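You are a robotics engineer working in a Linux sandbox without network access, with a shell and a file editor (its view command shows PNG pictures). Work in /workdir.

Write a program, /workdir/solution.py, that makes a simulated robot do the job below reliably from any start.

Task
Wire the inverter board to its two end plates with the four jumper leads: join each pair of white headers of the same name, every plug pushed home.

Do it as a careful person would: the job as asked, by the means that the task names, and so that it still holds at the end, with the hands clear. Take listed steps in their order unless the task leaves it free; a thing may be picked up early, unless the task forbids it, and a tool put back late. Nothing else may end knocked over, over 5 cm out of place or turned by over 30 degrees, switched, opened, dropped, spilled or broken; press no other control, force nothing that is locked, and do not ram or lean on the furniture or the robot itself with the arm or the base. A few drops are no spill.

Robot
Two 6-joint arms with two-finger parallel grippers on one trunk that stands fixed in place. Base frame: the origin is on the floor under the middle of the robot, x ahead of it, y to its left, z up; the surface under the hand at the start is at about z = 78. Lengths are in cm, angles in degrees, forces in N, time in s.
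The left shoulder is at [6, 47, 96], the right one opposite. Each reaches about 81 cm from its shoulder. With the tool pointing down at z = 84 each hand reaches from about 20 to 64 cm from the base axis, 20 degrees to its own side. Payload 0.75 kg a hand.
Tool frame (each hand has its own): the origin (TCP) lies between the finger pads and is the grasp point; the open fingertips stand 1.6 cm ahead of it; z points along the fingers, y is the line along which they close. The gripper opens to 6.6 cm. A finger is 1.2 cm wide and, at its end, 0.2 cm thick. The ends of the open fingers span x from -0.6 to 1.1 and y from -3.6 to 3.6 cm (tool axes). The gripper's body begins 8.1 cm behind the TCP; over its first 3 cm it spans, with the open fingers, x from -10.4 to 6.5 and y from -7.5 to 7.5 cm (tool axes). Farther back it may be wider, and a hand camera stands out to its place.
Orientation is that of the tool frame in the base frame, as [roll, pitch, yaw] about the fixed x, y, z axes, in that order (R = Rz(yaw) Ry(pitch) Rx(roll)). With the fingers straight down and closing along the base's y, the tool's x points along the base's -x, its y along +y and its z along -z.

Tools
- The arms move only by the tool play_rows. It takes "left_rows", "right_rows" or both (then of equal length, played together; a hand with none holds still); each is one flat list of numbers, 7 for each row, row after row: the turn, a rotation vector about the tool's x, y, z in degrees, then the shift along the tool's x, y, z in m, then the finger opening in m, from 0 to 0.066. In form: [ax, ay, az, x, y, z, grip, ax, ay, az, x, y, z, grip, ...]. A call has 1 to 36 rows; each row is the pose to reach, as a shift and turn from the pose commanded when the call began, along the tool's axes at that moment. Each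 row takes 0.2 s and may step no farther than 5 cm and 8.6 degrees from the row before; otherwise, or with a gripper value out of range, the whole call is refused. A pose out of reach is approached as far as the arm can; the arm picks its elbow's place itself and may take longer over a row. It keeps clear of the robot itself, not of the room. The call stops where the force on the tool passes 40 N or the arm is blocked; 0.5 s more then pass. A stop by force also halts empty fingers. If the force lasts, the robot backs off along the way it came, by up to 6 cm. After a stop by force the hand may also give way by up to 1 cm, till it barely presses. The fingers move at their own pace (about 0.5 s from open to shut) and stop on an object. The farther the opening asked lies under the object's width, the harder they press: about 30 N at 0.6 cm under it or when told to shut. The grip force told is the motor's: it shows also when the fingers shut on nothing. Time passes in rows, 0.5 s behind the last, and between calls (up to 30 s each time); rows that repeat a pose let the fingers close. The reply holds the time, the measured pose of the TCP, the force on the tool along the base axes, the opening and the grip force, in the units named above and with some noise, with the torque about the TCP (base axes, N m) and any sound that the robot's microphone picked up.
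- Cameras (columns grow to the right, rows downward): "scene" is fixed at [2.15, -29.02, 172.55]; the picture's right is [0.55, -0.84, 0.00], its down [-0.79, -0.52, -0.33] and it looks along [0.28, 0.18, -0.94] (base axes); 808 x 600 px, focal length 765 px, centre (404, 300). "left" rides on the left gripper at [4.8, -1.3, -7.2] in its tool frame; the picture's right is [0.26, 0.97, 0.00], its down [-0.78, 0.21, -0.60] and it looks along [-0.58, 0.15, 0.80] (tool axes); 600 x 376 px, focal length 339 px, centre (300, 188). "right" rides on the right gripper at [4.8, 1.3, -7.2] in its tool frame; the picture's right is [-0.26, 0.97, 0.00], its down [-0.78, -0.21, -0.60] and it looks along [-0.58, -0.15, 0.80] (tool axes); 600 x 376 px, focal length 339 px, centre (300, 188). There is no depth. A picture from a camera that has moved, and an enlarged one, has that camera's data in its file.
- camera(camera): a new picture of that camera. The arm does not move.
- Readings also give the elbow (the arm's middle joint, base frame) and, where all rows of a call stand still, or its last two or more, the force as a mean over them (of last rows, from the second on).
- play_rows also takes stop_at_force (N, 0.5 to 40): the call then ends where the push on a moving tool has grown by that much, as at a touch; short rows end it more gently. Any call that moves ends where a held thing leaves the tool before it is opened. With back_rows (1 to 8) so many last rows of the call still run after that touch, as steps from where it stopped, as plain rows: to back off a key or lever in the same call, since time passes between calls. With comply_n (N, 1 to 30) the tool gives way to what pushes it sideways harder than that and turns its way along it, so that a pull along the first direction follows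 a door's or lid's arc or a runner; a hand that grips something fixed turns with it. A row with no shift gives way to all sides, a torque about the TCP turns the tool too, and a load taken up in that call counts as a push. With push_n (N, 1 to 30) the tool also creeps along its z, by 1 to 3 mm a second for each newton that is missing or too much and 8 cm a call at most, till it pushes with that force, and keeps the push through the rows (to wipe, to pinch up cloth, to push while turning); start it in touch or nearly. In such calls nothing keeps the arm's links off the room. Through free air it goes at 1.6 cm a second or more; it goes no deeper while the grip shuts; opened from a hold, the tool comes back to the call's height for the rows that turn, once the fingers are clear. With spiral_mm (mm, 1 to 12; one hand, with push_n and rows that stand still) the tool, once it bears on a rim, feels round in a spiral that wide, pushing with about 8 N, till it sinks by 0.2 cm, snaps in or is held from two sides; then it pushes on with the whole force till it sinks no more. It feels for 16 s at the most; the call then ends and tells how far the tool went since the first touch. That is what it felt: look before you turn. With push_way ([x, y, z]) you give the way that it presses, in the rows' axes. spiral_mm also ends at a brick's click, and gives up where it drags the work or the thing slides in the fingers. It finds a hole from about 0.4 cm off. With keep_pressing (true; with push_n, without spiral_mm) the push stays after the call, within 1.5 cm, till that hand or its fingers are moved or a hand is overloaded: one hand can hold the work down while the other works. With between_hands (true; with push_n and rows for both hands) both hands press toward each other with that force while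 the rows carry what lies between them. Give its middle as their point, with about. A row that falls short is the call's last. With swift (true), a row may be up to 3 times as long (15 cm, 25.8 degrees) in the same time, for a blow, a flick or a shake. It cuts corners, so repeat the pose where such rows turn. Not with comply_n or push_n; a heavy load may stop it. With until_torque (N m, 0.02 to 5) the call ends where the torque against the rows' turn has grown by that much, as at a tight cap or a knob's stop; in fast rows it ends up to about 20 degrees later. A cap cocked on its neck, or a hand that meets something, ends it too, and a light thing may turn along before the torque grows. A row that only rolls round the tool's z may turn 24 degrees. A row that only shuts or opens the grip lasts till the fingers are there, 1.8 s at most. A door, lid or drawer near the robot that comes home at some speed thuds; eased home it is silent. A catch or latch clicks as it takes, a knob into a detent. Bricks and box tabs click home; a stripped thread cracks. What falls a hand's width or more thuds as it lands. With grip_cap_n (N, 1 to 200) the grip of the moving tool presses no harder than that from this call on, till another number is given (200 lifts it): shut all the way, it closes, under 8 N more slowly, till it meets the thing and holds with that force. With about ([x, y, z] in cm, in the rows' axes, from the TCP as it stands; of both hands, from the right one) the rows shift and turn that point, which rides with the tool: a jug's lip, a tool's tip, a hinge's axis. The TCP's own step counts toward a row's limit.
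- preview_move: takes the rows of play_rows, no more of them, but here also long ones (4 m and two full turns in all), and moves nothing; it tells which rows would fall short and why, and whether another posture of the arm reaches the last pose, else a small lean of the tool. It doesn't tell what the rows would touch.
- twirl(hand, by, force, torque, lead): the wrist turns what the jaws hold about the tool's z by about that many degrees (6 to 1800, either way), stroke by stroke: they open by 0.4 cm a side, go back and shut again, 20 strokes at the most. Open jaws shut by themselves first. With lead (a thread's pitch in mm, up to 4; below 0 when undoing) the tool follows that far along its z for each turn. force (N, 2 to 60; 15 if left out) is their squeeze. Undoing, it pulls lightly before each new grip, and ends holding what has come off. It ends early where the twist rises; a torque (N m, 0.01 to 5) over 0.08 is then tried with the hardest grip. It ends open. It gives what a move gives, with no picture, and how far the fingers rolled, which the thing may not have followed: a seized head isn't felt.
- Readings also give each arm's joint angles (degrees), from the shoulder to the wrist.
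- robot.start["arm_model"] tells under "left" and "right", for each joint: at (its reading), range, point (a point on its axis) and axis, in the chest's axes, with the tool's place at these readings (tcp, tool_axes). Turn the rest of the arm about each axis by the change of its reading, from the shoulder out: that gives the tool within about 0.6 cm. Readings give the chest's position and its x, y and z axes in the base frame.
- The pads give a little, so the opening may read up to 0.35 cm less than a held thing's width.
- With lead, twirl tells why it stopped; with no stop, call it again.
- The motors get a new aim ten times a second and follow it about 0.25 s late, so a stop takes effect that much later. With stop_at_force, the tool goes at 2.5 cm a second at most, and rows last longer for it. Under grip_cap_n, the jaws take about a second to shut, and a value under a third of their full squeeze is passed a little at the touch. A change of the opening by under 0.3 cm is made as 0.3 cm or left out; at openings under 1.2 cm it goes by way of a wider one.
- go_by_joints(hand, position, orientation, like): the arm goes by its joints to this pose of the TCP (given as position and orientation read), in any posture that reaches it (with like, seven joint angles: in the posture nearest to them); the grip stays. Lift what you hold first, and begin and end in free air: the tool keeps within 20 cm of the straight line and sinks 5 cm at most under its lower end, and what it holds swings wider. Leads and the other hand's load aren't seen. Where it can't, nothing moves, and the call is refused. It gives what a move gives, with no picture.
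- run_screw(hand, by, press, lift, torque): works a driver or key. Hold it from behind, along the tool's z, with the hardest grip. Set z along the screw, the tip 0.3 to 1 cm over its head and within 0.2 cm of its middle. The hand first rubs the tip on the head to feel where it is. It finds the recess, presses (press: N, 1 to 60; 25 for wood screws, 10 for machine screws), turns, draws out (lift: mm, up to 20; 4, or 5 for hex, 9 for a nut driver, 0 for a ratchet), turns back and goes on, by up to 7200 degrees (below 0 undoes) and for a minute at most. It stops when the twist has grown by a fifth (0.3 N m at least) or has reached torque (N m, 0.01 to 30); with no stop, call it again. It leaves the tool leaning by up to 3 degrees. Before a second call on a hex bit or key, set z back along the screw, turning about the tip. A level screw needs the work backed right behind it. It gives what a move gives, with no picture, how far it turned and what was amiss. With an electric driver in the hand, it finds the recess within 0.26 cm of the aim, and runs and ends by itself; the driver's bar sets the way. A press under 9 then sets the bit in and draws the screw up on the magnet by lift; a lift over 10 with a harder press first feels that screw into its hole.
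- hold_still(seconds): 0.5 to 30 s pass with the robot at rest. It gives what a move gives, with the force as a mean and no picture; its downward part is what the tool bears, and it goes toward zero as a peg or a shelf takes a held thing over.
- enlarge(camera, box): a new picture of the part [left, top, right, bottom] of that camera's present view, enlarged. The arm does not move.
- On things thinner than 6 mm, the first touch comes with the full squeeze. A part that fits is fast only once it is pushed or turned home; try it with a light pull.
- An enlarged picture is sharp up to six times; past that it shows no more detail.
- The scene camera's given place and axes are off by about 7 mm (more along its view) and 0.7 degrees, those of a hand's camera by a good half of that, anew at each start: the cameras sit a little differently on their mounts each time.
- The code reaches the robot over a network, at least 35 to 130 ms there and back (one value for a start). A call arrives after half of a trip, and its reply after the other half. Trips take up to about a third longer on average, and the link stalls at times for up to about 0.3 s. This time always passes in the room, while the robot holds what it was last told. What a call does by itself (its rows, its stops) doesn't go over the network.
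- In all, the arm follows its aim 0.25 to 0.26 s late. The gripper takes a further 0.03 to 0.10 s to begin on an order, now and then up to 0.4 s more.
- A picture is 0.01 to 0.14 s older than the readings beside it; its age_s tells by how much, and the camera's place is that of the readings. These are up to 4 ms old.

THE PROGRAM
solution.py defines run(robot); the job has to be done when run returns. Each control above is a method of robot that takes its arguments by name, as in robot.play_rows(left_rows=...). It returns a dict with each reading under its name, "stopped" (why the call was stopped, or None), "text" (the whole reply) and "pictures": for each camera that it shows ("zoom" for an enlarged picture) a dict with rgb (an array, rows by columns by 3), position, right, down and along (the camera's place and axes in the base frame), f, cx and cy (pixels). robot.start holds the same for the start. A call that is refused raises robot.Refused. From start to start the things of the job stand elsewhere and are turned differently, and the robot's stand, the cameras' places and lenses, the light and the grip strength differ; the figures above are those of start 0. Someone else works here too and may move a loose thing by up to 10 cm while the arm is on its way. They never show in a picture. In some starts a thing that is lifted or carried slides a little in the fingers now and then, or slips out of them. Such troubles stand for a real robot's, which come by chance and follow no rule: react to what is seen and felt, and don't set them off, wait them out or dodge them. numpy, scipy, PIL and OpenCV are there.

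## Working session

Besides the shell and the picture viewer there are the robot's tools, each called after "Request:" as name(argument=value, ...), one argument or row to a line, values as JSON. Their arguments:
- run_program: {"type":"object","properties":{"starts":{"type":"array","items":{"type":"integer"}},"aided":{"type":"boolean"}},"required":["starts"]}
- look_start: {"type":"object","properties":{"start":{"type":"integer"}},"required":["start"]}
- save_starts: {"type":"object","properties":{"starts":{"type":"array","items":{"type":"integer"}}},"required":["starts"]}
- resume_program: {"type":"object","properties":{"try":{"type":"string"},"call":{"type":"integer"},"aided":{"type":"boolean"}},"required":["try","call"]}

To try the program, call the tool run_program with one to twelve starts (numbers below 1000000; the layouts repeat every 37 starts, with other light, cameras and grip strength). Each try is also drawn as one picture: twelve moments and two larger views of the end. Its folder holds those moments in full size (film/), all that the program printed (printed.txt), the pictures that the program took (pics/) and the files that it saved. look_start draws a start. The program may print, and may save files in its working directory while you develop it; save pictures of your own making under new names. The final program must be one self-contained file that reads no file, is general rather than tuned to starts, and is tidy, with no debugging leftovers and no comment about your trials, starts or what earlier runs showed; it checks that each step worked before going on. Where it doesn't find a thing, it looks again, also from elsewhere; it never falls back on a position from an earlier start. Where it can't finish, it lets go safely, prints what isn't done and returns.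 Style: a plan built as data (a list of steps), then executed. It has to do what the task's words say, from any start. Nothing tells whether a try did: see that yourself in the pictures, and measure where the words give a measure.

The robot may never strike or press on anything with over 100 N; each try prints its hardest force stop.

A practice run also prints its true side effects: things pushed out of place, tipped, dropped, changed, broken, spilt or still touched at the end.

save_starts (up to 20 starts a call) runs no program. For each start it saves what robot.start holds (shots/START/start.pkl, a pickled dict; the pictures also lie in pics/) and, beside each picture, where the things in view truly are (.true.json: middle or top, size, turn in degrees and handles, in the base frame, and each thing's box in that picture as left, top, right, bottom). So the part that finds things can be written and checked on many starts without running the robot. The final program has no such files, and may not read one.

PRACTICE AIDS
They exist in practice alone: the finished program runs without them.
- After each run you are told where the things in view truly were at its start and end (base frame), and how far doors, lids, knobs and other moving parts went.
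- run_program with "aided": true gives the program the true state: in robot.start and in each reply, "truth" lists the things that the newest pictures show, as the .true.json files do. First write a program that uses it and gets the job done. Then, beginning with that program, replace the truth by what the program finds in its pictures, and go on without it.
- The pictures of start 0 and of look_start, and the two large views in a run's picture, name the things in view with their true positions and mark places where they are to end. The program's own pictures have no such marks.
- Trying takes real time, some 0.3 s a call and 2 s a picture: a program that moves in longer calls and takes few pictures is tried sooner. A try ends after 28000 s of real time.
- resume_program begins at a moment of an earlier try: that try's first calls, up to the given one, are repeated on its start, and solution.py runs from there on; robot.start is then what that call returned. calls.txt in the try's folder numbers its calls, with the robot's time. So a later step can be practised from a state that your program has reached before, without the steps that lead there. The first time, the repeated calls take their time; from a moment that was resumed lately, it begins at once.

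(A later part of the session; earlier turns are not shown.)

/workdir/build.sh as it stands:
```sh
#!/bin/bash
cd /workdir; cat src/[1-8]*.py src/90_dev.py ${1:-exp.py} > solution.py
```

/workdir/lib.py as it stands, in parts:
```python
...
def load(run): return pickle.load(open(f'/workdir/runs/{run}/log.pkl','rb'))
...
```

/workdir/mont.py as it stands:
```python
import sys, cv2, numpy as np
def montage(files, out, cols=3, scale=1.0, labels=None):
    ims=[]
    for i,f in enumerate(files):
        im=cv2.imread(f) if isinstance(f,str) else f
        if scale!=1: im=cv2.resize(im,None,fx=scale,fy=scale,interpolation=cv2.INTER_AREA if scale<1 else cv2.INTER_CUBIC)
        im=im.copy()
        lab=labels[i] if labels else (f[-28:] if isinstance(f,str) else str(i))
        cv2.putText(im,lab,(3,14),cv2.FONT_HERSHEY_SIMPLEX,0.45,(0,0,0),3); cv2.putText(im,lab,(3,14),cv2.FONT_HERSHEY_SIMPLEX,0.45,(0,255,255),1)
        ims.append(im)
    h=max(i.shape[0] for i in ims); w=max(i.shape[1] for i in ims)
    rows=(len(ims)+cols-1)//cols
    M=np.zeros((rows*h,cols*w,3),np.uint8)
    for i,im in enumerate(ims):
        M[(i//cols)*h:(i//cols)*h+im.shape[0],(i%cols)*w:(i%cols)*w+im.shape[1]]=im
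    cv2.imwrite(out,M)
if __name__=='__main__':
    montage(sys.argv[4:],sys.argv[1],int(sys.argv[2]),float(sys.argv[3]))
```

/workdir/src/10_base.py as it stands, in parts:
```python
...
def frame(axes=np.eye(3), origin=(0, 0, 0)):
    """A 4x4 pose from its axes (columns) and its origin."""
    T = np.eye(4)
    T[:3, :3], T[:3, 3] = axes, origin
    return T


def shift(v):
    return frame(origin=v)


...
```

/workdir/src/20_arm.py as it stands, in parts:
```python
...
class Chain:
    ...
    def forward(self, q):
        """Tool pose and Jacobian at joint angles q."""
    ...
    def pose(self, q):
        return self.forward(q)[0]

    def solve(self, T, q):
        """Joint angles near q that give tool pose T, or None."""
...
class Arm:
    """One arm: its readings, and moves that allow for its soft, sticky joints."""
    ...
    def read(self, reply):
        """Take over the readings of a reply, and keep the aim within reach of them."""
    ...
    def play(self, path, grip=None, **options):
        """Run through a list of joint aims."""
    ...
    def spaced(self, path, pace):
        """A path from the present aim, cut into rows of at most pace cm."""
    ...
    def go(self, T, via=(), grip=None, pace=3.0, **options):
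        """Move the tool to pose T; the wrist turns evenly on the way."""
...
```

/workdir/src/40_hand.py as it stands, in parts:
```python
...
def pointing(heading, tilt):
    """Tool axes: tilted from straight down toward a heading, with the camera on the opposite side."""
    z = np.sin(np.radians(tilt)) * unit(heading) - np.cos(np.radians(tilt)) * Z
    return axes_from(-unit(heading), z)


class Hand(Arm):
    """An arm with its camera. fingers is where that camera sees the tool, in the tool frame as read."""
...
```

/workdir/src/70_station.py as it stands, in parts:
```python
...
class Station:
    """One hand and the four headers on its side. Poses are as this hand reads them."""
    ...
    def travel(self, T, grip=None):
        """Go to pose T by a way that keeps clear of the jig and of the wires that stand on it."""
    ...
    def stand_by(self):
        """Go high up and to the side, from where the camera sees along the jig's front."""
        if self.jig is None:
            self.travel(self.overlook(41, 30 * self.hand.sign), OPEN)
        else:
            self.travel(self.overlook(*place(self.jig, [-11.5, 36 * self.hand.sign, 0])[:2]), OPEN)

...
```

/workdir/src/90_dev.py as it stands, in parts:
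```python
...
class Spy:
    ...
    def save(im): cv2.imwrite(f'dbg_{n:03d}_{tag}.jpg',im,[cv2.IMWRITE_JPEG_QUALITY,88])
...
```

View /workdir/tmp/a.png

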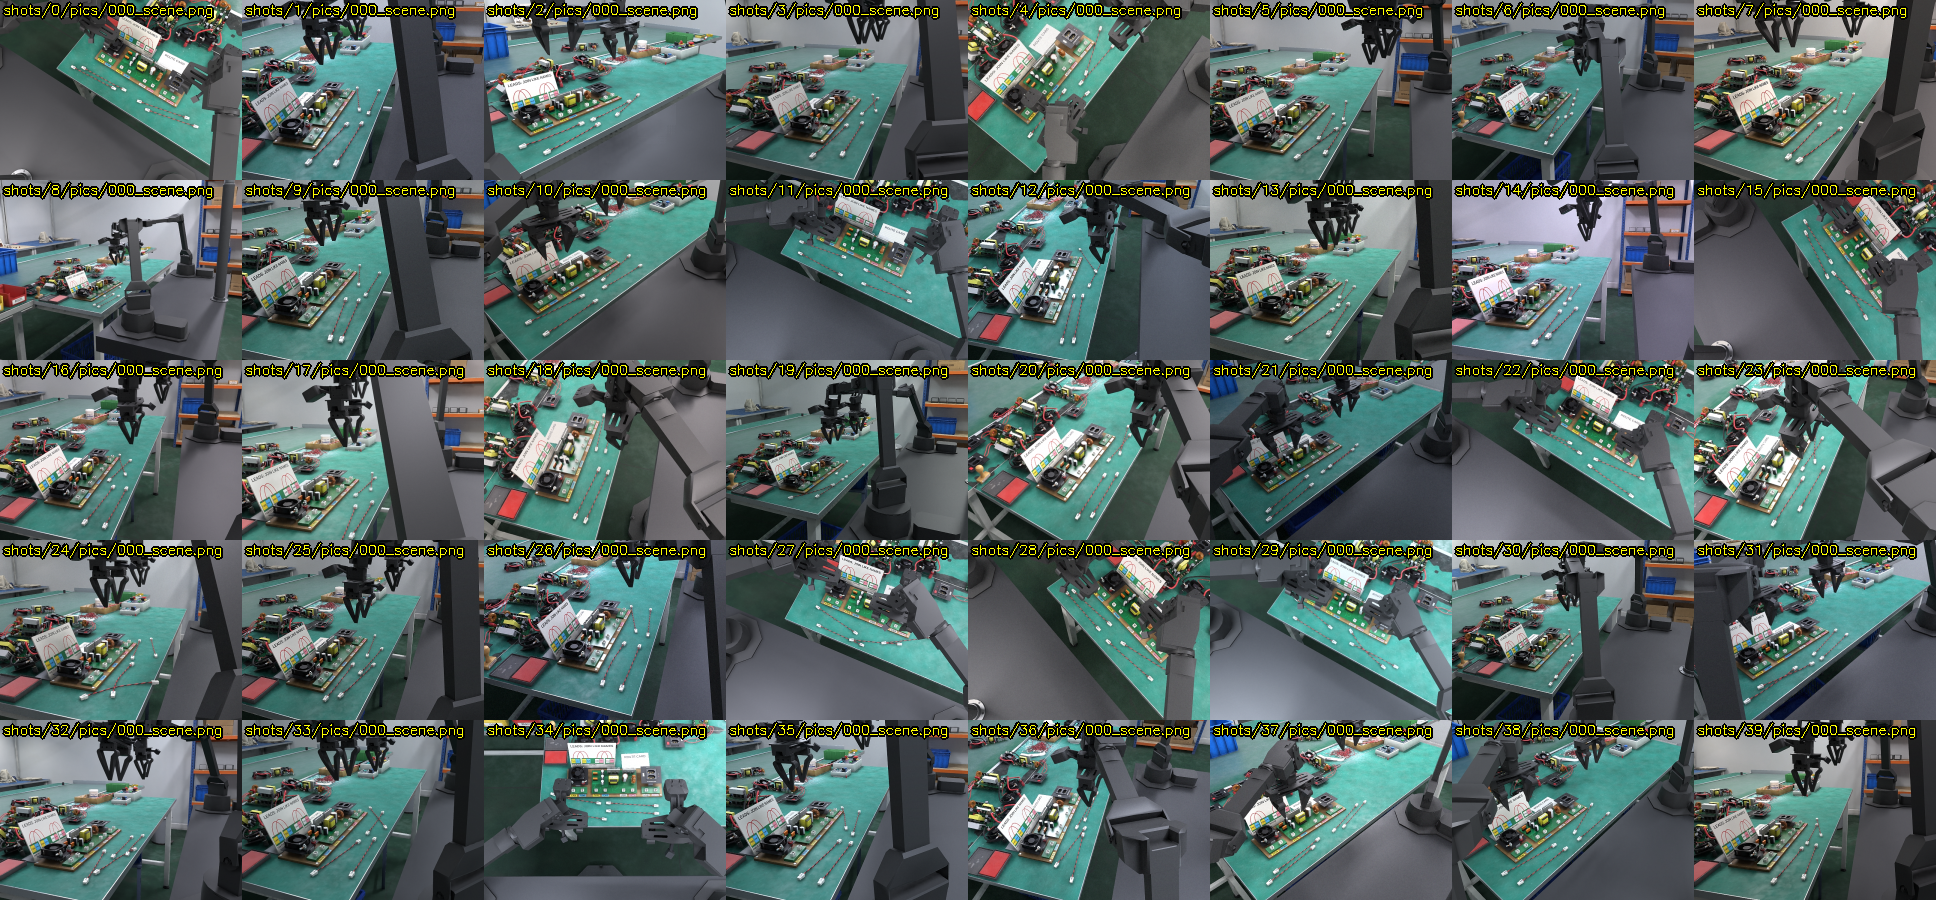

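```bash
cd /workdir; ./build.sh
```

```text
(no output)
```

Request:
run_program(
  starts=[0],
  aided=true,
)

```text
start 0: the program ran to its end; ended at 94 s after 73 calls; force stops 0; side effects: none; picture: runs/022_start0/film.png
truly, at the start (base frame, cm): jumper lead middle [28.3, 3.2, 78.2]; white jumper plug middle [27.5, 13.7, 78.4], turned -176.0 degrees; white jumper plug middle [29.1, -7.2, 78.4], turned 4.0 degrees; jumper lead middle [31.2, -34.7, 78.2]; white jumper plug middle [28.7, -24.5, 78.4], turned -167.0 degrees; white jumper plug middle [33.6, -44.9, 78.4], turned 13.0 degrees; jumper lead middle [30.4, -0.9, 78.2]; white jumper plug middle [29.8, 9.6, 78.4], turned -177.0 degrees; white jumper plug middle [31.0, -11.4, 78.4], turned 3.0 degrees; jumper lead middle [32.4, -29.9, 78.2]; white jumper plug middle [30.0, -19.7, 78.4], turned -167.0 degrees; white jumper plug middle [34.8, -40.1, 78.4], turned 13.0 degrees; wiring chart middle [53.1, -3.5, 84.2], turned -90.0 degrees; fan plate of the leaning inverter of the left stac middle [61.4, 1.1, 79.8], turned -90.0 degrees; ink pad middle [59.0, 13.8, 78.8], turned -90.0 degrees; fan rotor of the leaning inverter of the left stac middle [62.7, 1.1, 80.4], turned to 0.0 degrees (shut 0.0, open 360.0)
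truly, at the end (base frame, cm): jumper lead middle [38.7, 0.0, 80.2]; white jumper plug middle [40.3, 9.2, 79.0], turned -144.0 degrees; white jumper plug middle [34.0, -9.1, 78.7], turned -42.0 degrees; jumper lead middle [31.2, -34.7, 78.2]; white jumper plug middle [28.7, -24.5, 78.4], turned -167.0 degrees; white jumper plug middle [33.6, -44.9, 78.4], turned 13.0 degrees; jumper lead middle [30.4, -0.9, 78.2]; white jumper plug middle [31.0, -11.4, 78.4], turned 3.0 degrees; jumper lead middle [32.4, -29.9, 78.2]; white jumper plug middle [30.0, -19.7, 78.4], turned -167.0 degrees; white jumper plug middle [34.8, -40.1, 78.4], turned 13.0 degrees; wiring chart middle [53.1, -3.5, 84.2], turned -90.0 degrees; ink pad middle [59.0, 13.8, 78.8], turned -90.0 degrees; route card middle [53.8, -23.0, 78.1], turned -87.0 degrees; fan plate of the leaning inverter of the left stac middle [61.4, 1.1, 79.8], turned -90.0 degrees; terminal knob middle [58.5, -7.8, 79.1], turned -90.0 degrees
truly, parts that move: fan rotor of the leaning inverter of the left stac turns from 0 (shut) to 360 (open) degrees: 0 at the start, 0 to 0 on the way, 0 at the end; red rocker switch of the inverter in work turns from -11 (shut) to 11 (open) degrees: -11 at the start, -11 to -11 on the way, -11 at the end
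[8] jig 0.97 [ 40.02 -13.91  81.21  -0.79   0.82   1.99]
[14] jig 0.94 [ 39.82 -14.05  81.22  -0.77   0.98   1.73]
[18] face 0.99 [ 39.54 -12.77  80.5   -1.26   2.06   2.12]
[18] votes [ 0.81 -0.67]
[(0, 2), (1, 3)]
[25] jig 0.88 [ 39.56 -13.46  80.53  -0.71   0.53   2.07]
[25] leads 6 [(array([-11.,  16.]), 2, 0.72, 0), (array([-9., 12.]), 2, 0.68, 0)]
[25] options [(np.float64(1.33), array([-9.76,  5.97])), (np.float64(0.66), array([-11.35,  26.73])), (np.float64(1.06), array([-7.89,  1.86])), (np.float64(0.87), array([-9.07, 22.62]))]
[25] grasp 0.08 40 0 [ 1.74 16.24]
[27] fingers 0.96 [-0.41 -0.01  0.36 -0.05 -0.    0.24]
[28] plug 0.83 [-0.95  0.06  0.09  0.12 -0.22 -0.29]
[30] plug 0.83 [ 0.07  0.03 -0.05  0.17  0.36  0.09]
[36] plug 0.85 [ 0.03  0.06 -0.01  0.08  0.1  -0.09]
[36] landed [ 0.22 -0.12 -0.13]
[38] plug 0.83 [-0.04 -0.04 -0.   -0.08 -0.11  0.01]
[44] plug 0.85 [ 0.03  0.04 -0.01  0.1   0.14 -0.  ]
[44] landed [ 0.25 -0.15 -0.09]
[46] plug 0.82 [-0.06 -0.06  0.04 -0.13 -0.08  0.05]
[52] plug 0.85 [ 0.05  0.05 -0.03  0.13  0.06 -0.1 ]
[52] landed [ 0.23 -0.07 -0.15]
[53] grip 0.95 30.1
[54] held 0.93 [ 0.03 -0.02  0.04  0.16  0.65 -0.11]
[58] truth [([31.1, 4.4, 86.6], -90.0, 17), ([33.3, -7.6, 79.1], -66.0, 22)]
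[61] held 0.84 [ 0.    0.   -0.   -0.47  0.08  0.6 ]
[62] header 0.92 [ 0.49  0.29  0.17 -1.47  0.86  0.42]
[63] held 0.84 [-0.    0.    0.   -0.01 -0.02 -0.  ]
[66] header 0.98 [ 0.08 -0.04  0.02 -0.31  0.19 -0.25]
[67] touch [ 0.    0.03  0.82 -0.15 -0.56  0.02]
[68] press ['the left tool went since the first touch: [0.03, -0.42, -0.49]']
[68] pressed False 0.34
[69] seat 0.50 [ 0.09  0.06 -0.   -0.1  -0.22 -0.37] 0.77 0.06 0.8
[72] seat 0.46 [-0.04  0.11  0.01 -0.28  1.02  0.01] 0.2 0.21 0.86
Traceback (most recent call last):
  File "solution.py", line 1234, in run
    body(spy)
    ~~~~^^^^^
  File "solution.py", line 1294, in run
    s.first_end(a,2-n,arches)
    ~~~~~~~~~~~^^^^^^^^^^^^^^
  File "solution.py", line 1177, in first_end
    self.plug_in(slot)
    ~~~~~~~~~~~~^^^^^^
  File "solution.py", line 1126, in plug_in
    raise Trouble('the plug is not home')
<run_path>.Trouble: the plug is not home
```

```bash
cd /workdir/runs/022_start0; ls dbg*; python3 ../../mont.py ../../tmp/a.png 3 1 dbg_036_plug.jpg dbg_054_held.jpg dbg_063_held.jpg dbg_066_header.jpg dbg_069_seat.jpg dbg_072_seat.jpg; cd ../..; python3 - <<'EOF'
from lib import *
log=load('022_start0')
for t,r in log[1:]:
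    if r['call']>=28 and r['name']=='play_rows' and (r['call']<45 or r['call']>63):
        print(r['call'],r['left_position'],r['left_orientation'],r['left_contact_force'],r['left_grip_width'],len(r['args']['left_rows'])//7, np.round(np.array(r['args']['left_rows'][-4:-1])*100,2), r['stopped'])
print(log[68][1]['text'])
EOF
```

```text
dbg_008_jig.jpg
dbg_014_jig.jpg
dbg_018_face.jpg
dbg_025_jig.jpg
dbg_025_leads.jpg
dbg_027_fingers.jpg
dbg_028_plug.jpg
dbg_030_plug.jpg
dbg_036_plug.jpg
dbg_038_plug.jpg
dbg_044_plug.jpg
dbg_046_plug.jpg
dbg_052_plug.jpg
dbg_054_held.jpg
dbg_061_held.jpg
dbg_062_header.jpg
dbg_063_held.jpg
dbg_066_header.jpg
dbg_069_seat.jpg
dbg_072_seat.jpg
29 [27.62, 10.72, 80.36] [-179.7, -39.5, 96.5] [8.0, -17.9, -6.3] 2.21 4 [0.28 0.28 2.38] None
31 [27.53, 11.57, 79.41] [-179.9, -38.7, 96.7] [6.4, -15.9, -1.1] 2.21 7 [0.   0.05 1.92] None
32 [27.72, 11.31, 79.97] [-179.6, -39.4, 96.7] [-5.2, 13.9, 2.6] 2.21 1 [-0.4  -0.23 -0.63] None
33 [27.63, 11.51, 79.39] [-179.9, -39.1, 96.6] [4.4, -12.8, 9.0] 2.18 6 [0.11 0.07 1.74] None
34 [27.74, 11.15, 80.04] [-179.6, -39.8, 96.7] [-7.3, 14.0, 2.7] 2.21 2 [-0.11 -0.12 -1.74] None
35 [27.47, 11.71, 79.4] [-179.9, -39.3, 96.8] [6.9, -17.5, 2.7] 2.18 5 [0.51 0.2  1.18] None
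37 [27.68, 10.53, 80.66] [-179.9, -39.6, 96.9] [-6.9, 14.9, 3.4] 2.21 3 [-0.51 -0.17 -2.01] None
39 [27.49, 11.4, 79.41] [-179.9, -39.0, 96.7] [6.5, -17.1, 0.4] 2.21 6 [0.39 0.26 1.48] None
40 [27.74, 11.09, 79.98] [-179.6, -39.5, 96.6] [-6.6, 13.9, 3.5] 2.21 1 [-0.38 -0.18 -0.61] None
41 [27.69, 11.5, 79.41] [-179.8, -38.9, 96.6] [6.5, -16.9, 1.7] 2.21 4 [0.49 0.25 0.96] None
42 [27.72, 11.07, 79.95] [-179.8, -39.3, 96.9] [-5.9, 13.7, 2.8] 2.21 2 [-0.54 -0.38 -0.98] None
43 [27.43, 11.72, 79.42] [-180.0, -38.8, 96.3] [6.9, -18.0, 2.9] 2.18 5 [0.6  0.31 1.3 ] None
64 [37.73, 5.45, 84.41] [-177.7, 50.3, -174.7] [-4.6, 9.0, 3.5] 0.95 4 [0.11 0.21 3.42] None
67 [37.66, 5.49, 83.43] [-177.0, 50.6, -174.7] [-0.6, -3.4, 5.0] 0.95 6 [1.22 0.38 0.8 ] None
68 [37.73, 5.07, 82.93] [-175.5, 51.7, -175.8] [4.2, -9.5, 8.4] 0.95 3 [0. 0. 0.] None
70 [37.31, 5.64, 81.93] [-176.6, 50.3, -176.0] [-0.1, -1.7, 4.1] 2.04 3 [0. 0. 0.] None
71 [34.82, 6.45, 81.61] [-179.8, 48.4, -178.2] [4.5, -10.5, -8.7] 2.04 4 [ 0.73  0.67 -2.6 ] None
73 [32.52, 7.29, 81.57] [177.2, 46.7, 179.8] [3.9, -9.1, -8.1] 2.04 4 [ 1.72  0.82 -1.71] None
clock: 89.9
left_position: [37.73, 5.07, 82.93]
left_orientation: [-175.5, 51.7, -175.8]
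left_contact_force: [4.2, -9.5, 8.4]
left_mean force: [-0.95, 1.9, 11.22]
left_ft_torque: [0.11, -0.24, 0.27]
left_grip_width: 0.95
left_grasp_force: 30.1
left_joint angles: [68.9, 37.5, 0.0, 96.7, -72.2, 49.6, 123.2]
left_elbow: [14.29, 25.6, 116.21]
right_position: [41.26, -29.82, 103.73]
right_orientation: [179.9, -5.3, -89.7]
right_contact_force: [-0.9, 0.7, -1.0]
right_mean force: [-0.38, -0.17, 0.06]
right_ft_torque: [-0.03, -0.01, -0.03]
right_grip_width: 6.6
right_grasp_force: 0.1
right_joint angles: [28.3, 8.1, 0.0, 84.3, -4.6, 90.2, -61.9]
right_elbow: [14.9, -42.19, 124.9]
left joints allow a turn about the tool's z of: [290.0, -50.0]
the left tool went since the first touch: [0.03, -0.42, -0.49]
chest position: [-0.01, -0.01, 96.0]
chest axes: [[1.0, 0.0, 0.0001], [0.0, 1.0, 0.0001], [-0.0001, -0.0001, 1.0]]
```

View /workdir/tmp/a.png

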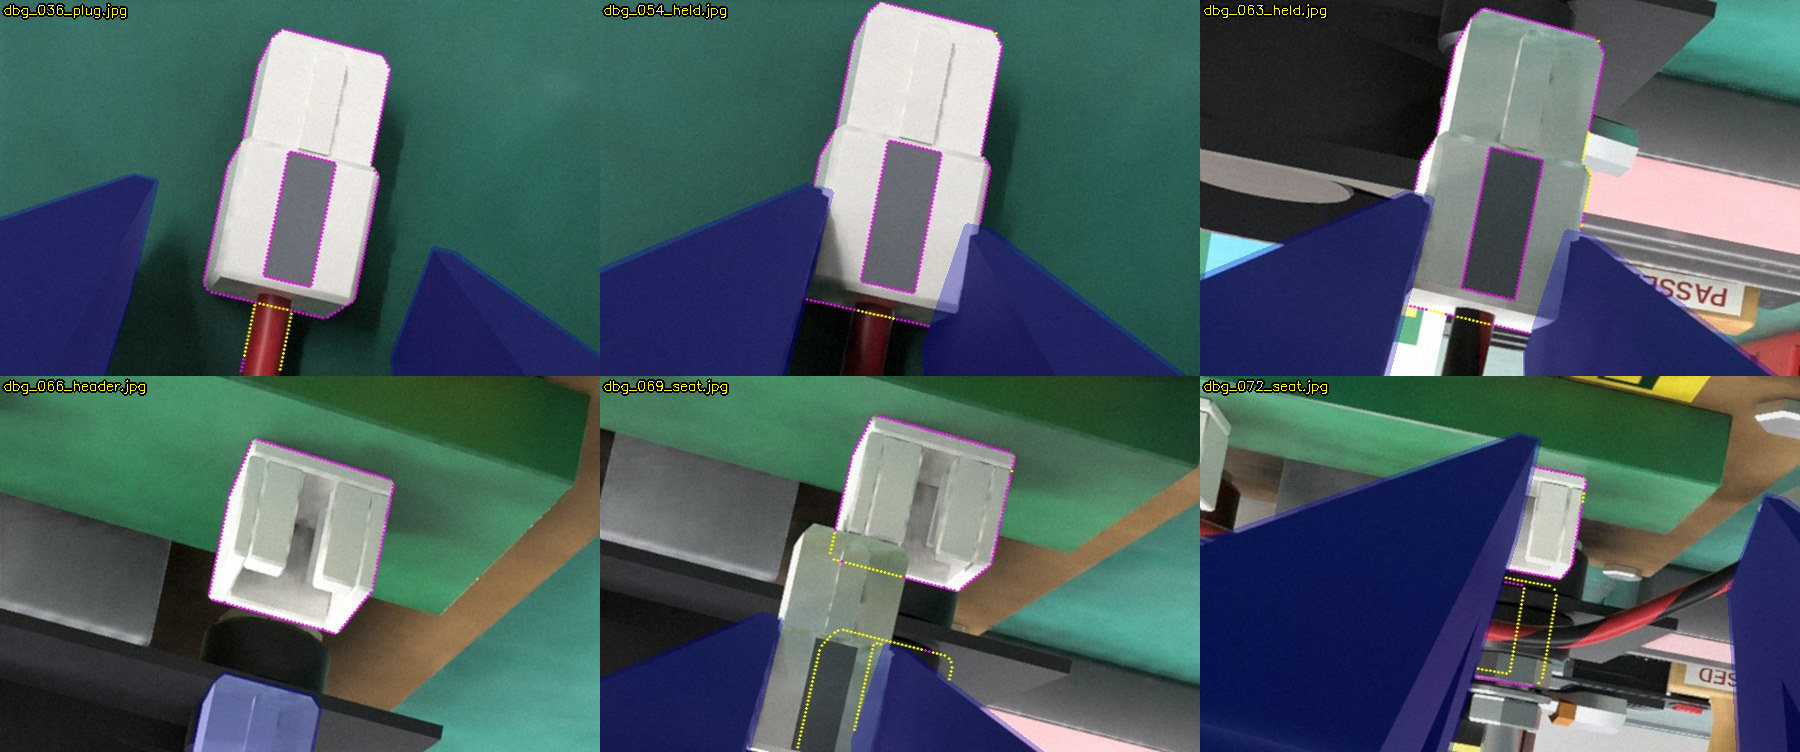

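```bash
cd /workdir; cat > t2.py <<'EOF'
from lib import *
import sys
rows=[]
for run in sys.argv[1:]:
    log=load(run); start=log[0][1]
    class Rb: pass
    rb=Rb(); rb.start=start
    for side in ('left','right'):
        a=Arm(rb,side); cmd=a.pose.copy(); valid=True; qa=a.q.copy()
        for t,r in log[1:]:
            if not isinstance(r,dict) or r.get('name')!='play_rows' or side+'_rows' not in r['args']: continue
            row=np.array(r['args'][side+'_rows'][-7:])
            cmd=cmd@frame(Rotation.from_rotvec(np.radians(row[:3])).as_matrix(),row[3:6]*100)
            a.read(r)
            if r['stopped'] or 'push_n' in r['args']: valid=False
            if not valid: break
            qa=a.chain.solve(cmd,a.q)
            if qa is None: continue
            T,J=a.chain.forward(a.q)
            w=np.r_[np.array(r[side+'_contact_force'])/100, r[side+'_ft_torque']]
            tau=-J.T@w
            rows.append(np.r_[np.degrees(qa-a.q),tau])
rows=np.array(rows); print(len(rows))
import matplotlib; matplotlib.use('Agg'); import matplotlib.pyplot as plt
f,ax=plt.subplots(2,3,figsize=(12,6))
for j in range(6):
    x,y=rows[:,j],rows[:,6+j]; ok=np.abs(x)<3
    k=np.polyfit(x[ok],y[ok],1); print(j,k,'Nm/rad',k[0]*57.3,'res',np.std(y[ok]-np.polyval(k,x[ok])))
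    ax.flat[j].plot(x[ok],y[ok],'.')
plt.savefig('tmp/a.png',dpi=80)
EOF
python3 t2.py 022_start0 021_start0; ls runs
```

```text
38
002_start1
004_start0
005_start0
005_start1
006_start0
007_start0
008_start1
009_start0
010_start0
011_start12
011_start19
011_start24
011_start4
012_start0
013_start0
014_start0
015_start0
016_start0
017_start0
018_start16
018_start21
019_start0
020_start0
021_start0
022_start0Traceback (most recent call last):
  File "/workdir/t2.py", line 24, in <module>
    import matplotlib; matplotlib.use('Agg'); import matplotlib.pyplot as plt
    ^^^^^^^^^^^^^^^^^
ModuleNotFoundError: No module named 'matplotlib'
```

```bash
cd /workdir; cat >> lib.py <<'EOF'
def scatter(panels,name,cols=3,size=(420,300)):
    """panels: list of (title, [(x,y,colour,line)])"""
    ims=[]
    for title,series in panels:
        W,H=size; im=np.full((H,W,3),255,np.uint8)
        xs=np.concatenate([np.ravel(s[0]) for s in series]); ys=np.concatenate([np.ravel(s[1]) for s in series])
        x0,x1,y0,y1=np.nanmin(xs),np.nanmax(xs)+1e-9,np.nanmin(ys),np.nanmax(ys)+1e-9
        P=lambda x,y:(int(45+(x-x0)/(x1-x0)*(W-55)),int(H-22-(y-y0)/(y1-y0)*(H-45)))
        if x0<0<x1: cv2.line(im,P(0,y0),P(0,y1),(200,200,200))
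        if y0<0<y1: cv2.line(im,P(x0,0),P(x1,0),(200,200,200))
        for k,s in enumerate(series):
            col=[(200,0,0),(0,0,220),(0,150,0),(0,0,0),(200,0,200),(0,160,220)][k%6]
            pts=[P(x,y) for x,y in zip(s[0],s[1]) if np.isfinite(x+y)]
            for p in pts: cv2.circle(im,p,2,col,-1)
            if len(s)>2: cv2.polylines(im,[np.array(pts)],False,col)
        for t,p in ((title,(50,14)),(f'{x0:.2f}',(40,H-5)),(f'{x1:.2f}',(W-50,H-5)),(f'{y0:.2f}',(0,H-24)),(f'{y1:.2f}',(0,28))): cv2.putText(im,t,p,0,0.42,(0,0,0),1)
        ims.append(im)
    while len(ims)%cols: ims.append(ims[0]*0+255)
    cv2.imwrite(name,np.vstack([np.hstack(ims[i:i+cols]) for i in range(0,len(ims),cols)]))
EOF
python3 - <<'EOF'
s=open('/workdir/t2.py').read()
s=s[:s.index('import matplotlib')]+'''
P=[]
for j in range(6):
    x,y=rows[:,j],rows[:,6+j]; ok=np.abs(x)<3
    k=np.polyfit(x[ok],y[ok],1); print(j,k,'Nm/rad',k[0]*57.3,'res',np.std(y[ok]-np.polyval(k,x[ok])))
    P.append((f'joint {j}',[(x[ok],y[ok])]))
scatter(P,'tmp/a.png')
'''
open('/workdir/t2.py','w').write(s)
EOF
python3 t2.py 022_start0 021_start0 012_start0
```

```text
59
0 [ 1.56 -0.02] Nm/rad 89.22435198155168 res 0.7800166754615365
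1 [0.3  0.33] Nm/rad 17.25522317488957 res 1.8399720526601362
2 [ 4.47 -0.13] Nm/rad 256.2066960944935 res 2.0392987942719203
3 [ 0.13 -0.06] Nm/rad 7.5754129527359035 res 0.295171180735315
4 [-0.27 -0.39] Nm/rad -15.201467650392573 res 2.183957267707751
5 [ 0.01 -0.  ] Nm/rad 0.3295512587304129 res 0.03481305900339979
```

View /workdir/tmp/a.png

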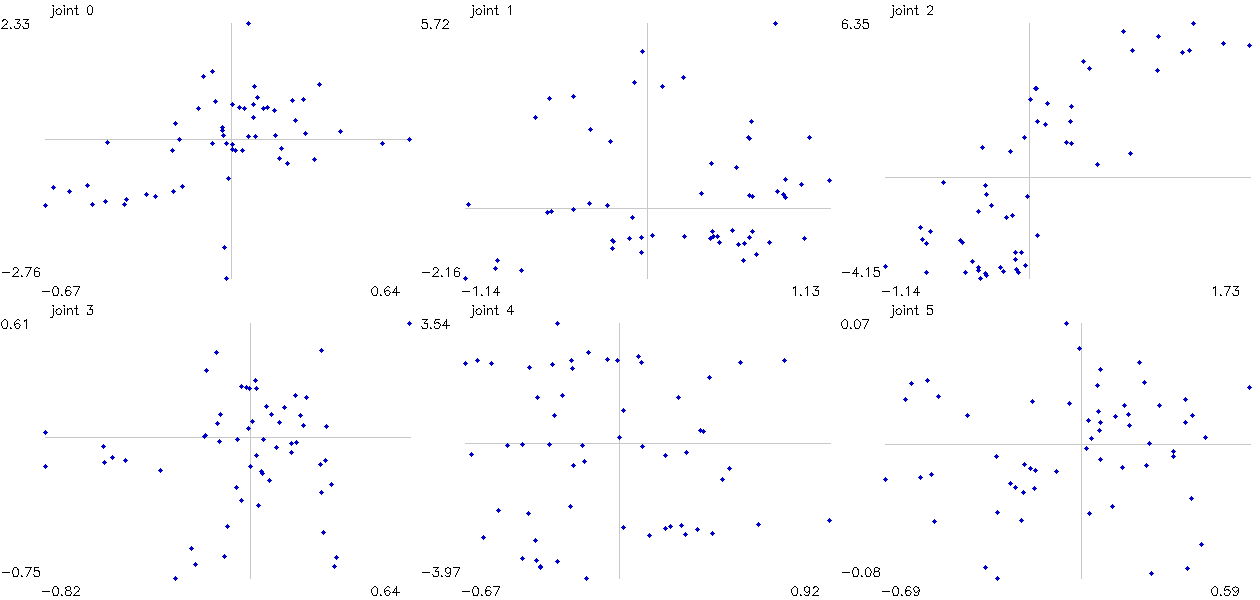

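```bash
cd /workdir; cat > t2.py <<'EOF'
from lib import *
import sys
def collect(run,side):
    log=load(run); start=log[0][1]; out=[]
    class Rb: pass
    rb=Rb(); rb.start=start
    a=Arm(rb,side); cmd=a.pose.copy()
    for t,r in log[1:]:
        if not isinstance(r,dict) or r.get('name')!='play_rows' or side+'_rows' not in r['args']: continue
        row=np.array(r['args'][side+'_rows'][-7:])
        cmd=cmd@frame(Rotation.from_rotvec(np.radians(row[:3])).as_matrix(),row[3:6]*100)
        a.read(r)
        if r['stopped'] or 'push_n' in r['args']: break
        qa=a.chain.solve(cmd,a.q)
        if qa is None: continue
        T,J=a.chain.forward(a.q); J=J.copy(); J[:3]/=100
        out.append((qa-a.q,J,np.array(r[side+'_contact_force']),np.array(r[side+'_ft_torque']),r['call'],a.q))
    return out
if __name__=='__main__':
  for run in sys.argv[1:]:
    D=collect(run,'left'); print(run,len(D))
    def test(name,M,sel):
        A=np.vstack([np.c_[-M(J)*dq,-M(J)] for dq,J,F,Mo,*_ in D]); b=np.concatenate([sel(F,Mo) for dq,J,F,Mo,*_ in D])
        x=np.linalg.lstsq(A,b,rcond=1e-6)[0]; print(name,'K',x[:6],'bias',x[6:],'res',np.std(A@x-b),'of',np.std(b))
    test('pinv pos',lambda J:np.linalg.pinv(J[:3].T),lambda F,M:F)
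    test('full F',lambda J:np.linalg.inv(J.T)[:3],lambda F,M:F)
    test('full M',lambda J:np.linalg.inv(J.T)[3:],lambda F,M:M)
    test('3 joints',lambda J:np.c_[np.linalg.inv(J[:3,:3].T),np.zeros((3,3))],lambda F,M:F)
    test('wrist M',lambda J:np.c_[np.zeros((3,3)),np.linalg.inv(J[3:,3:].T)],lambda F,M:M)
    test('pinv rot',lambda J:np.linalg.pinv(J[3:].T),lambda F,M:M)
    for dq,J,F,M,c,q in D[5:30]: print(c,np.degrees(dq),F,M)
EOF
python3 t2.py 022_start0
```

```text
022_start0 31
pinv pos K [    148.51     174.76     506.61      87.53     327.91 -424851.42] bias [  -0.62   -1.57    1.41    1.98   -3.01 2321.12] res 4.769056848411849 of 8.840134882348798
full F K [  28.44  177.94   95.06 -190.74   41.69   15.07] bias [ 0.59  0.17 -0.   -0.5  -0.35 -0.5 ] res 3.9753081519960385 of 8.840134882348798
full M K [-2.96  7.55  4.37 -0.04 19.04  2.25] bias [-0.12  0.68 -0.02 -0.05 -0.42 -0.  ] res 0.09689128023924964 of 0.19457095466585902
3 joints K [ 96.35 118.76 177.11   0.     0.     0.  ] bias [-0.15  0.61 -0.07  0.    0.    0.  ] res 5.704955152856776 of 8.840134882348798
wrist M K [ 0.    0.    0.   -0.32 37.32  1.26] bias [ 0.    0.    0.   -0.03 -0.03  0.  ] res 0.10892220826509995 of 0.19457095466585902
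pinv rot K [ -8.94  11.75 -21.36   1.43  69.36  12.35] bias [ 0.07 -0.12 -0.12 -0.01  0.23 -0.01] res 0.1084753355614577 of 0.19457095466585902
26 [ 0.    0.68 -0.35 -0.06  0.2   0.07] [-7.  15.7  1.1] [-0.35 -0.02 -0.04]
29 [-0.18 -1.11  0.47  0.12 -0.27  0.24] [  8.  -17.9  -6.3] [0.31 0.09 0.04]
31 [-0.31 -0.23  0.42 -0.05  0.09  0.2 ] [  6.4 -15.9  -1.1] [0.25 0.2  0.07]
32 [ 0.31  0.98 -1.14  0.08  0.92 -0.29] [-5.2 13.9  2.6] [-0.31 -0.18 -0.06]
33 [-0.27  0.79  1.19  0.07 -0.28  0.22] [  4.4 -12.8   9. ] [0.17 0.18 0.08]
34 [ 0.23  0.44 -0.09  0.29  0.02 -0.16] [-7.3 14.   2.7] [-0.3  -0.13 -0.04]
35 [-0.5  -0.08  1.01  0.18 -0.29  0.07] [  6.9 -17.5   2.7] [0.31 0.11 0.04]
37 [ 0.03  0.65 -0.4   0.11  0.4  -0.52] [-6.9 14.9  3.4] [-0.3  -0.21 -0.08]
39 [-0.45 -0.7   1.25 -0.13 -0.61  0.17] [  6.5 -17.1   0.4] [0.33 0.22 0.12]
40 [ 0.11  0.53 -0.23  0.05  0.34 -0.16] [-6.6 13.9  3.5] [-0.31 -0.09 -0.02]
41 [-0.38 -0.61  1.73 -0.12 -0.67  0.44] [  6.5 -16.9   1.7] [0.3  0.12 0.06]
42 [ 0.26  0.63 -0.41  0.05  0.61 -0.21] [-5.9 13.7  2.8] [-0.27 -0.17 -0.05]
43 [-0.67  0.22  0.73  0.01  0.1   0.39] [  6.9 -18.    2.9] [0.27 0.21 0.12]
45 [ 0.15  0.43 -0.1   0.18  0.34 -0.34] [-6.8 14.4  2.9] [-0.26 -0.25 -0.08]
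47 [-0.38 -0.36  0.81 -0.13 -0.13  0.04] [  6.8 -17.1  -0.7] [0.29 0.13 0.07]
48 [ 0.13  0.4  -0.04  0.03  0.22 -0.3 ] [-6.2 13.5  3.3] [-0.27 -0.12 -0.06]
49 [-0.52 -0.46  1.52  0.02 -0.56  0.03] [  7.5 -16.9   1.8] [0.33 0.15 0.07]
50 [ 0.22  0.56 -0.21  0.28  0.27 -0.25] [-6.3 14.1  2.5] [-0.29 -0.1  -0.02]
51 [-0.64 -0.03  1.29  0.29 -0.39  0.17] [  8.1 -18.    4.6] [0.31 0.13 0.06]
53 [-0.58  0.09  1.    0.22 -0.36  0.02] [  4.5 -12.2   4.3] [0.17 0.03 0.01]
55 [ 0.2  -0.93 -0.15 -0.04  0.39 -0.23] [ 2.  -5.6 -6.6] [-0.23 -0.02  0.04]
56 [ 0.06  0.65 -0.53 -0.22 -0.37  0.33] [-2.3 12.4  1.5] [0.22 0.06 0.34]
58 [-0.19  0.4   0.79 -0.14 -0.64  0.39] [ 0.2 -1.5  3.1] [ 0.2  -0.06  0.29]
60 [-0.02 -0.78  0.06  0.02 -0.21  0.11] [  1.9 -13.1  -6.4] [ 0.17 -0.03  0.27]
64 [-0.1   0.34  0.06 -0.3  -0.52  0.25] [-4.6  9.   3.5] [ 0.16 -0.06  0.31]
```

```bash
cd /workdir; cp exp.py exp_full.py; cat > exp.py <<'EOF'
@dev
def run(robot):
    plugged=set()
    S=[Station(Hand(robot,side),plugged) for side in ('left','right')]
    for s in S: s.stand_by()
    h=S[0].hand
    T=frame(pointing(X,50),[30,15,81.5])
    S[0].travel(T,0.0)
    h.go(shift(-2.6*Z)@T,pace=0.3)
    h.play([h.aim]*4)
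    q0=h.q.copy(); T0,J=h.chain.forward(q0)
    K=np.array([43,265,227,10,37,10.4])
    rng=np.random.default_rng(0)
    J=J.copy(); J[:3]/=100
    for i in range(50):
        F=np.array([rng.uniform(-5,5),rng.uniform(-5,5),-rng.uniform(6,20)])
        dq=J[:3].T@F/K+np.radians(rng.uniform(-0.7,0.7,6))
        q=h.q+dq
        h.play(h.spaced([q],0.5)+[q]*5)
        if i<6: print(F,np.degrees(dq),h.force,h.pose[:3,3],h.reply['stopped'])
EOF
./build.sh
```

```text
(no output)
```

Request:
run_program(
  starts=[0],
)

```text
start 0: the program ran to its end; ended at 145 s after 55 calls; force stops 0; side effects: none; picture: runs/023_start0/film.png
truly, at the start (base frame, cm): jumper lead middle [28.3, 3.2, 78.2]; white jumper plug middle [27.5, 13.7, 78.4], turned -176.0 degrees; white jumper plug middle [29.1, -7.2, 78.4], turned 4.0 degrees; jumper lead middle [31.2, -34.7, 78.2]; white jumper plug middle [28.7, -24.5, 78.4], turned -167.0 degrees; white jumper plug middle [33.6, -44.9, 78.4], turned 13.0 degrees; jumper lead middle [30.4, -0.9, 78.2]; white jumper plug middle [29.8, 9.6, 78.4], turned -177.0 degrees; white jumper plug middle [31.0, -11.4, 78.4], turned 3.0 degrees; jumper lead middle [32.4, -29.9, 78.2]; white jumper plug middle [30.0, -19.7, 78.4], turned -167.0 degrees; white jumper plug middle [34.8, -40.1, 78.4], turned 13.0 degrees; wiring chart middle [53.1, -3.5, 84.2], turned -90.0 degrees; fan plate of the leaning inverter of the left stac middle [61.4, 1.1, 79.8], turned -90.0 degrees; ink pad middle [59.0, 13.8, 78.8], turned -90.0 degrees; fan rotor of the leaning inverter of the left stac middle [62.7, 1.1, 80.4], turned to 0.0 degrees (shut 0.0, open 360.0)
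truly, at the end (base frame, cm): jumper lead middle [28.3, 3.2, 78.2]; white jumper plug middle [27.5, 13.7, 78.4], turned -176.0 degrees; white jumper plug middle [29.1, -7.2, 78.4], turned 4.0 degrees; jumper lead middle [31.2, -34.7, 78.2]; white jumper plug middle [28.7, -24.5, 78.4], turned -167.0 degrees; white jumper plug middle [33.6, -44.9, 78.4], turned 13.0 degrees; jumper lead middle [30.4, -0.9, 78.2]; white jumper plug middle [29.8, 9.6, 78.4], turned -177.0 degrees; white jumper plug middle [31.0, -11.4, 78.4], turned 3.0 degrees; jumper lead middle [32.4, -29.9, 78.2]; white jumper plug middle [30.0, -19.7, 78.4], turned -167.0 degrees; white jumper plug middle [34.8, -40.1, 78.4], turned 13.0 degrees; ink pad middle [59.0, 13.8, 78.8], turned -90.0 degrees; route card middle [53.8, -23.0, 78.1], turned -87.0 degrees; red rocker switch of the inverter in work middle [61.8, -38.3, 79.8], turned to -11.0 degrees (shut -11.0, open 11.0); terminal knob middle [64.8, -23.4, 79.1], turned -89.0 degrees
truly, parts that move: fan rotor of the leaning inverter of the left stac turns from 0 (shut) to 360 (open) degrees: 0 at the start, 0 to 0 on the way, 0 at the end; red rocker switch of the inverter in work turns from -11 (shut) to 11 (open) degrees: -11 at the start, -11 to -11 on the way, -11 at the end
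[ 1.37 -2.3  -6.57] [-0.52  0.88  0.61  0.59 -1.16  0.06] [-2.6 -0.3 10.1] [30.15 14.94 79.64] None
[ 4.35  3.16 -6.04] [-2.38 -0.1   0.78  2.71  0.57  0.06] [-0.5 -5.1  0.9] [30.76 16.19 79.65] None
[-2.   -0.77 -6.4 ] [ 0.58  0.75  0.46  2.69 -1.88  0.69] [ 3.7 -1.3 10.7] [30.78 16.23 79.65] None
[  4.81   1.86 -15.11] [-2.39  1.08  0.2   5.87 -1.85 -0.27] [-0.6 -4.1 16.7] [30.84 16.29 79.65] None
[ -0.14   3.89 -19.08] [-1.39  1.77  0.96 10.22 -3.32 -0.15] [ 11.6 -11.1  23.6] [30.89 16.39 79.69] None
[  3.9   -2.73 -14.72] [-1.37  1.52  0.68  2.08 -2.24 -0.62] [-6.7  3.8 23.5] [30.94 16.37 79.69] None
```

```bash
cd /workdir; python3 t2.py 023_start0
```

```text
023_start0 54
pinv pos K [    52.88    222.97    244.32     93.67    208.12 -32092.96] bias [    0.32    -0.58     0.18    -1.28     1.21 -1482.12] res 2.355864336063344 of 8.701605144958338
full F K [ 60.7  221.24 224.66   5.72  84.04  -5.09] bias [ 0.02 -1.32 -0.77  0.29 -0.47  0.29] res 3.015371752305165 of 8.701605144958338
full M K [ -5.58 -13.53 -15.03   0.2    0.42  -0.19] bias [-0.07  0.26  0.03  0.06 -0.21  0.06] res 0.14381454653528816 of 0.2387996531580867
3 joints K [ 60.46 245.96 270.79   0.    -0.     0.  ] bias [ 0.15 -0.91 -0.27  0.    0.    0.  ] res 2.9590386886678717 of 8.701605144958338
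wrist M K [ 0.   -0.    0.    1.23  3.81 -1.18] bias [-0.    0.    0.    0.06 -0.25  0.06] res 0.160566758212011 of 0.2387996531580867
pinv rot K [  0.96 -12.25  26.93   5.89   4.67   7.52] bias [-0.17 -0.14 -0.14  0.13 -0.18 -0.15] res 0.15121719398978517 of 0.2387996531580867
7 [-0.99  0.24  0.54  0.48  0.02 -0.52] [-0.5 -5.1  0.9] [-0.13  0.23 -0.09]
8 [ 0.89  1.01  0.75  1.4  -1.41  0.04] [ 3.7 -1.3 10.7] [ 0.18 -0.54  0.01]
9 [-1.62  1.59  1.15  2.32 -0.94 -0.6 ] [-0.6 -4.1 16.7] [ 0.1  -0.47 -0.11]
10 [ 0.2   3.02  2.08  4.35 -1.15 -0.98] [ 11.6 -11.1  23.6] [ 0.05 -0.86 -0.21]
11 [-0.96  1.82  0.72  1.42 -1.49 -0.18] [-6.7  3.8 23.5] [ 0.27 -0.24 -0.02]
12 [ 2.97  1.14 -0.23  0.66 -2.47  0.49] [-1.4 17.7 20.8] [ 0.4  -0.26  0.09]
13 [ 0.73  2.31  0.44  1.64 -1.82  0.09] [-1.4  4.3 27.1] [ 0.45 -0.32  0.05]
14 [ 0.19  2.44  2.13  3.68 -0.23 -1.36] [ 10.3 -12.4  20.7] [ 0.1  -0.64 -0.07]
15 [ 1.48  2.68  1.19  3.17 -1.5  -0.7 ] [ 3.6  3.1 33.8] [ 0.38 -0.42 -0.07]
16 [-2.27  1.69  1.36  0.78  0.65 -0.73] [  1.2 -12.4   9.2] [-0.42 -0.02 -0.29]
17 [-0.33  1.43  0.32  0.43 -1.14  0.28] [-8.8 10.7 22.3] [-0.02  0.09 -0.14]
18 [ 2.69  2.47  0.67  2.64 -1.22 -0.6 ] [ 3.1  7.9 27.9] [ 0.43 -0.31 -0.05]
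19 [ 1.79  1.3   1.28  1.93 -0.46 -0.97] [10.6 -7.5 10.9] [ 0.34 -0.27  0.08]
20 [-0.02  0.74 -0.19  0.71  0.04 -0.85] [-1.4  0.8  4.3] [0.31 0.03 0.21]
21 [ 1.95  1.71  1.11  1.71 -0.25 -0.61] [ 7.1  2.  15. ] [ 0.22 -0.26 -0.01]
22 [ 0.65  0.92  1.01  1.4   0.17 -1.19] [ 9.3 -8.   6.4] [ 0.32 -0.12  0.07]
23 [ 1.72  1.17  0.14  0.98 -1.3  -0.61] [-1.9 10.1 23.4] [0.33 0.2  0.15]
24 [ 0.88  1.87  1.19  1.3  -0.05  0.04] [ 6.  -2.3 20.5] [ 0.5  -0.05 -0.08]
25 [-0.67  1.11  0.19 -0.03 -0.24 -0.26] [-2.4 -0.5 12. ] [0.35 0.24 0.13]
26 [-0.08  0.77 -0.37 -0.13 -0.09 -0.11] [-4.1  4.9  1.8] [ 0.05 -0.03 -0.07]
27 [ 0.4   0.46  0.28  0.1  -0.36  0.26] [ 3.  -2.2  5.2] [0.37 0.12 0.01]
28 [-1.82  1.12  0.08 -1.16 -0.73  0.8 ] [-11.4   5.1  14.7] [ 0.3   0.19 -0.04]
29 [ 1.74  0.8   0.05  0.14 -0.39  0.07] [-1.3  9.4  9.4] [0.35 0.16 0.02]
30 [-0.63  1.73 -0.23  0.07 -0.64 -0.43] [-8.8 10.1 22.6] [ 0.41  0.31 -0.1 ]
31 [-0.11  0.42  0.39 -0.08 -0.35  0.04] [-0.4 -1.2  3. ] [ 0.2   0.13 -0.06]
```

```bash
cd /workdir; cat > t3.py <<'EOF'
from t2 import *
D=collect('023_start0','left')[4:]
dq=np.array([d[0] for d in D]); tau=np.array([-d[1].T@np.r_[d[2],d[3]] for d in D])
P=[]
for j in range(6):
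    x,y=dq[:,j],tau[:,j]; k=np.polyfit(x,y,1); print(j,k,np.std(y-np.polyval(k,x)),np.std(y))
    P.append((f'joint {j}',[(np.degrees(x),y)]))
scatter(P,'tmp/a.png')
A=np.c_[dq,np.ones(len(dq))]
x=np.linalg.lstsq(A,tau,rcond=None)[0]; print(x.T); print(np.std(A@x-tau,0))
print(np.degrees(D[0][5]),np.degrees(D[-1][5]))
EOF
python3 t3.py
```

```text
0 [63.52  0.15] 0.3605715882633388 1.5026709080985574
1 [261.13  -1.43] 1.1215524109396855 3.0776278706568463
2 [290.79  -0.61] 1.0214164688700866 3.1347213471780666
3 [17.58  0.39] 0.7816576090570923 0.9454068854945077
4 [119.32   0.38] 0.5435976918717297 1.3082119288855598
5 [0.94 0.06] 0.08169142251320369 0.08501077639504206
[[ 61.9   12.19 -24.87   5.61   7.8    5.03   0.14]
 [ 22.52 224.73  69.07 -26.54 -53.32 -24.45  -1.48]
 [ 12.2   35.89 256.24  13.48  59.37  17.19  -0.58]
 [  0.45   9.29  23.82  47.46  17.17  47.65  -0.03]
 [  9.45 -20.73  48.03 -17.81 102.55 -14.67   0.42]
 [  0.26   1.24  -3.05   4.36   0.57   5.31   0.03]]
[0.33 0.94 0.9  0.29 0.46 0.06]
[ 74.89  29.53 124.14 -82.2   49.07 145.8 ] [ 56.9   24.13 128.11 133.89 -37.6  164.7 ]
```

View /workdir/tmp/a.png

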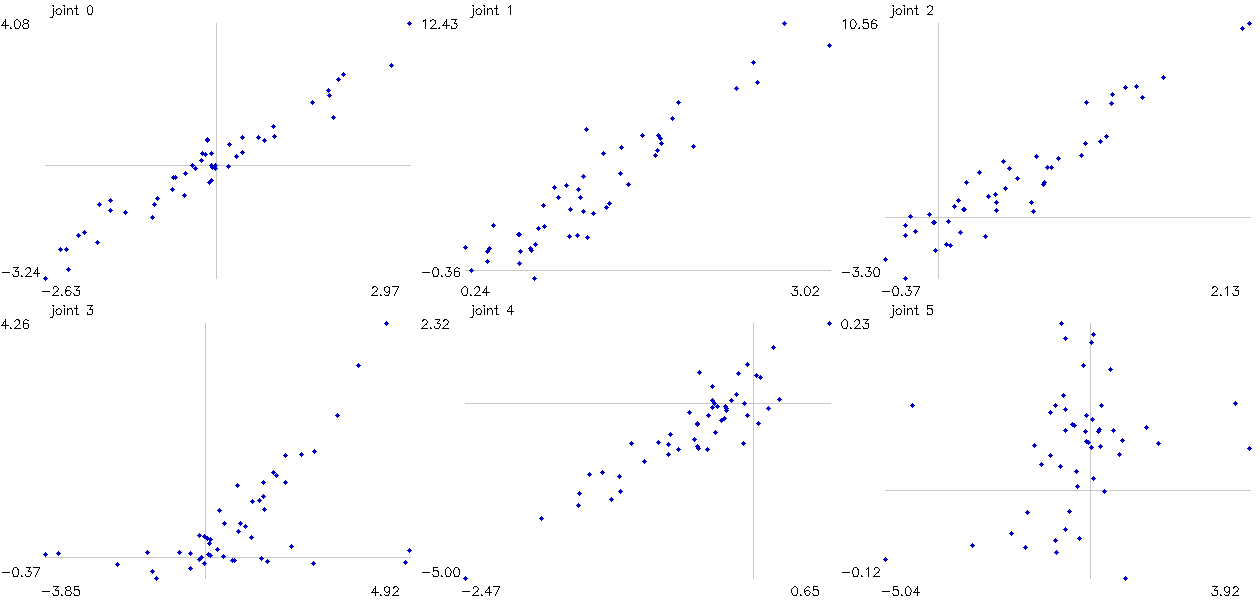

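```bash
cd /workdir; cat > exp.py <<'EOF'
@dev
def run(robot):
    plugged=set()
    S=[Station(Hand(robot,side),plugged) for side in ('left','right')]
    for s in S: s.stand_by()
    h=S[0].hand
    T=frame(pointing(X,50),[33,8,85])
    S[0].travel(T,0.0)
    h.play([h.aim]*4)
    q0=h.aim.copy(); step=np.radians([0.03,0.1,0.07,0.06,0.06,0.06])
    rec=[]
    for k in [*range(0,14),*range(14,-14,-1),*range(-14,14)]:
        q=q0+k*step
        h.play([q]*3)
        rec.append(np.r_[q,h.q])
    # decaying dither
    rng=np.random.default_rng(1); out=[]
    for amp in (1.5,2.5):
      for i in range(10):
        q=q0+rng.uniform(-4,4,6)*step
        n=16
        path=[q+h.TRAIL*amp*(1-k/n)*(1 if (k//2)%2 else -1) for k in range(n)]+[q]*2
        h.play(path); out.append(np.r_[amp,np.degrees(h.q-q),h.pose[:3,3]-h.chain.pose(q)[:3,3]])
    print(np.array(out))
    np.save('rec.npy',rec)
EOF
./build.sh; cat > t3.py <<'EOF'
from lib import *
r=np.degrees(np.load(sys.argv[1]+'/rec.npy'))
scatter([(f'joint {j}',[(r[:,j]-r[0,j],r[:,6+j]-r[0,j],1)]) for j in range(6)],'tmp/a.png')
EOF
```

```text
(no output)
```

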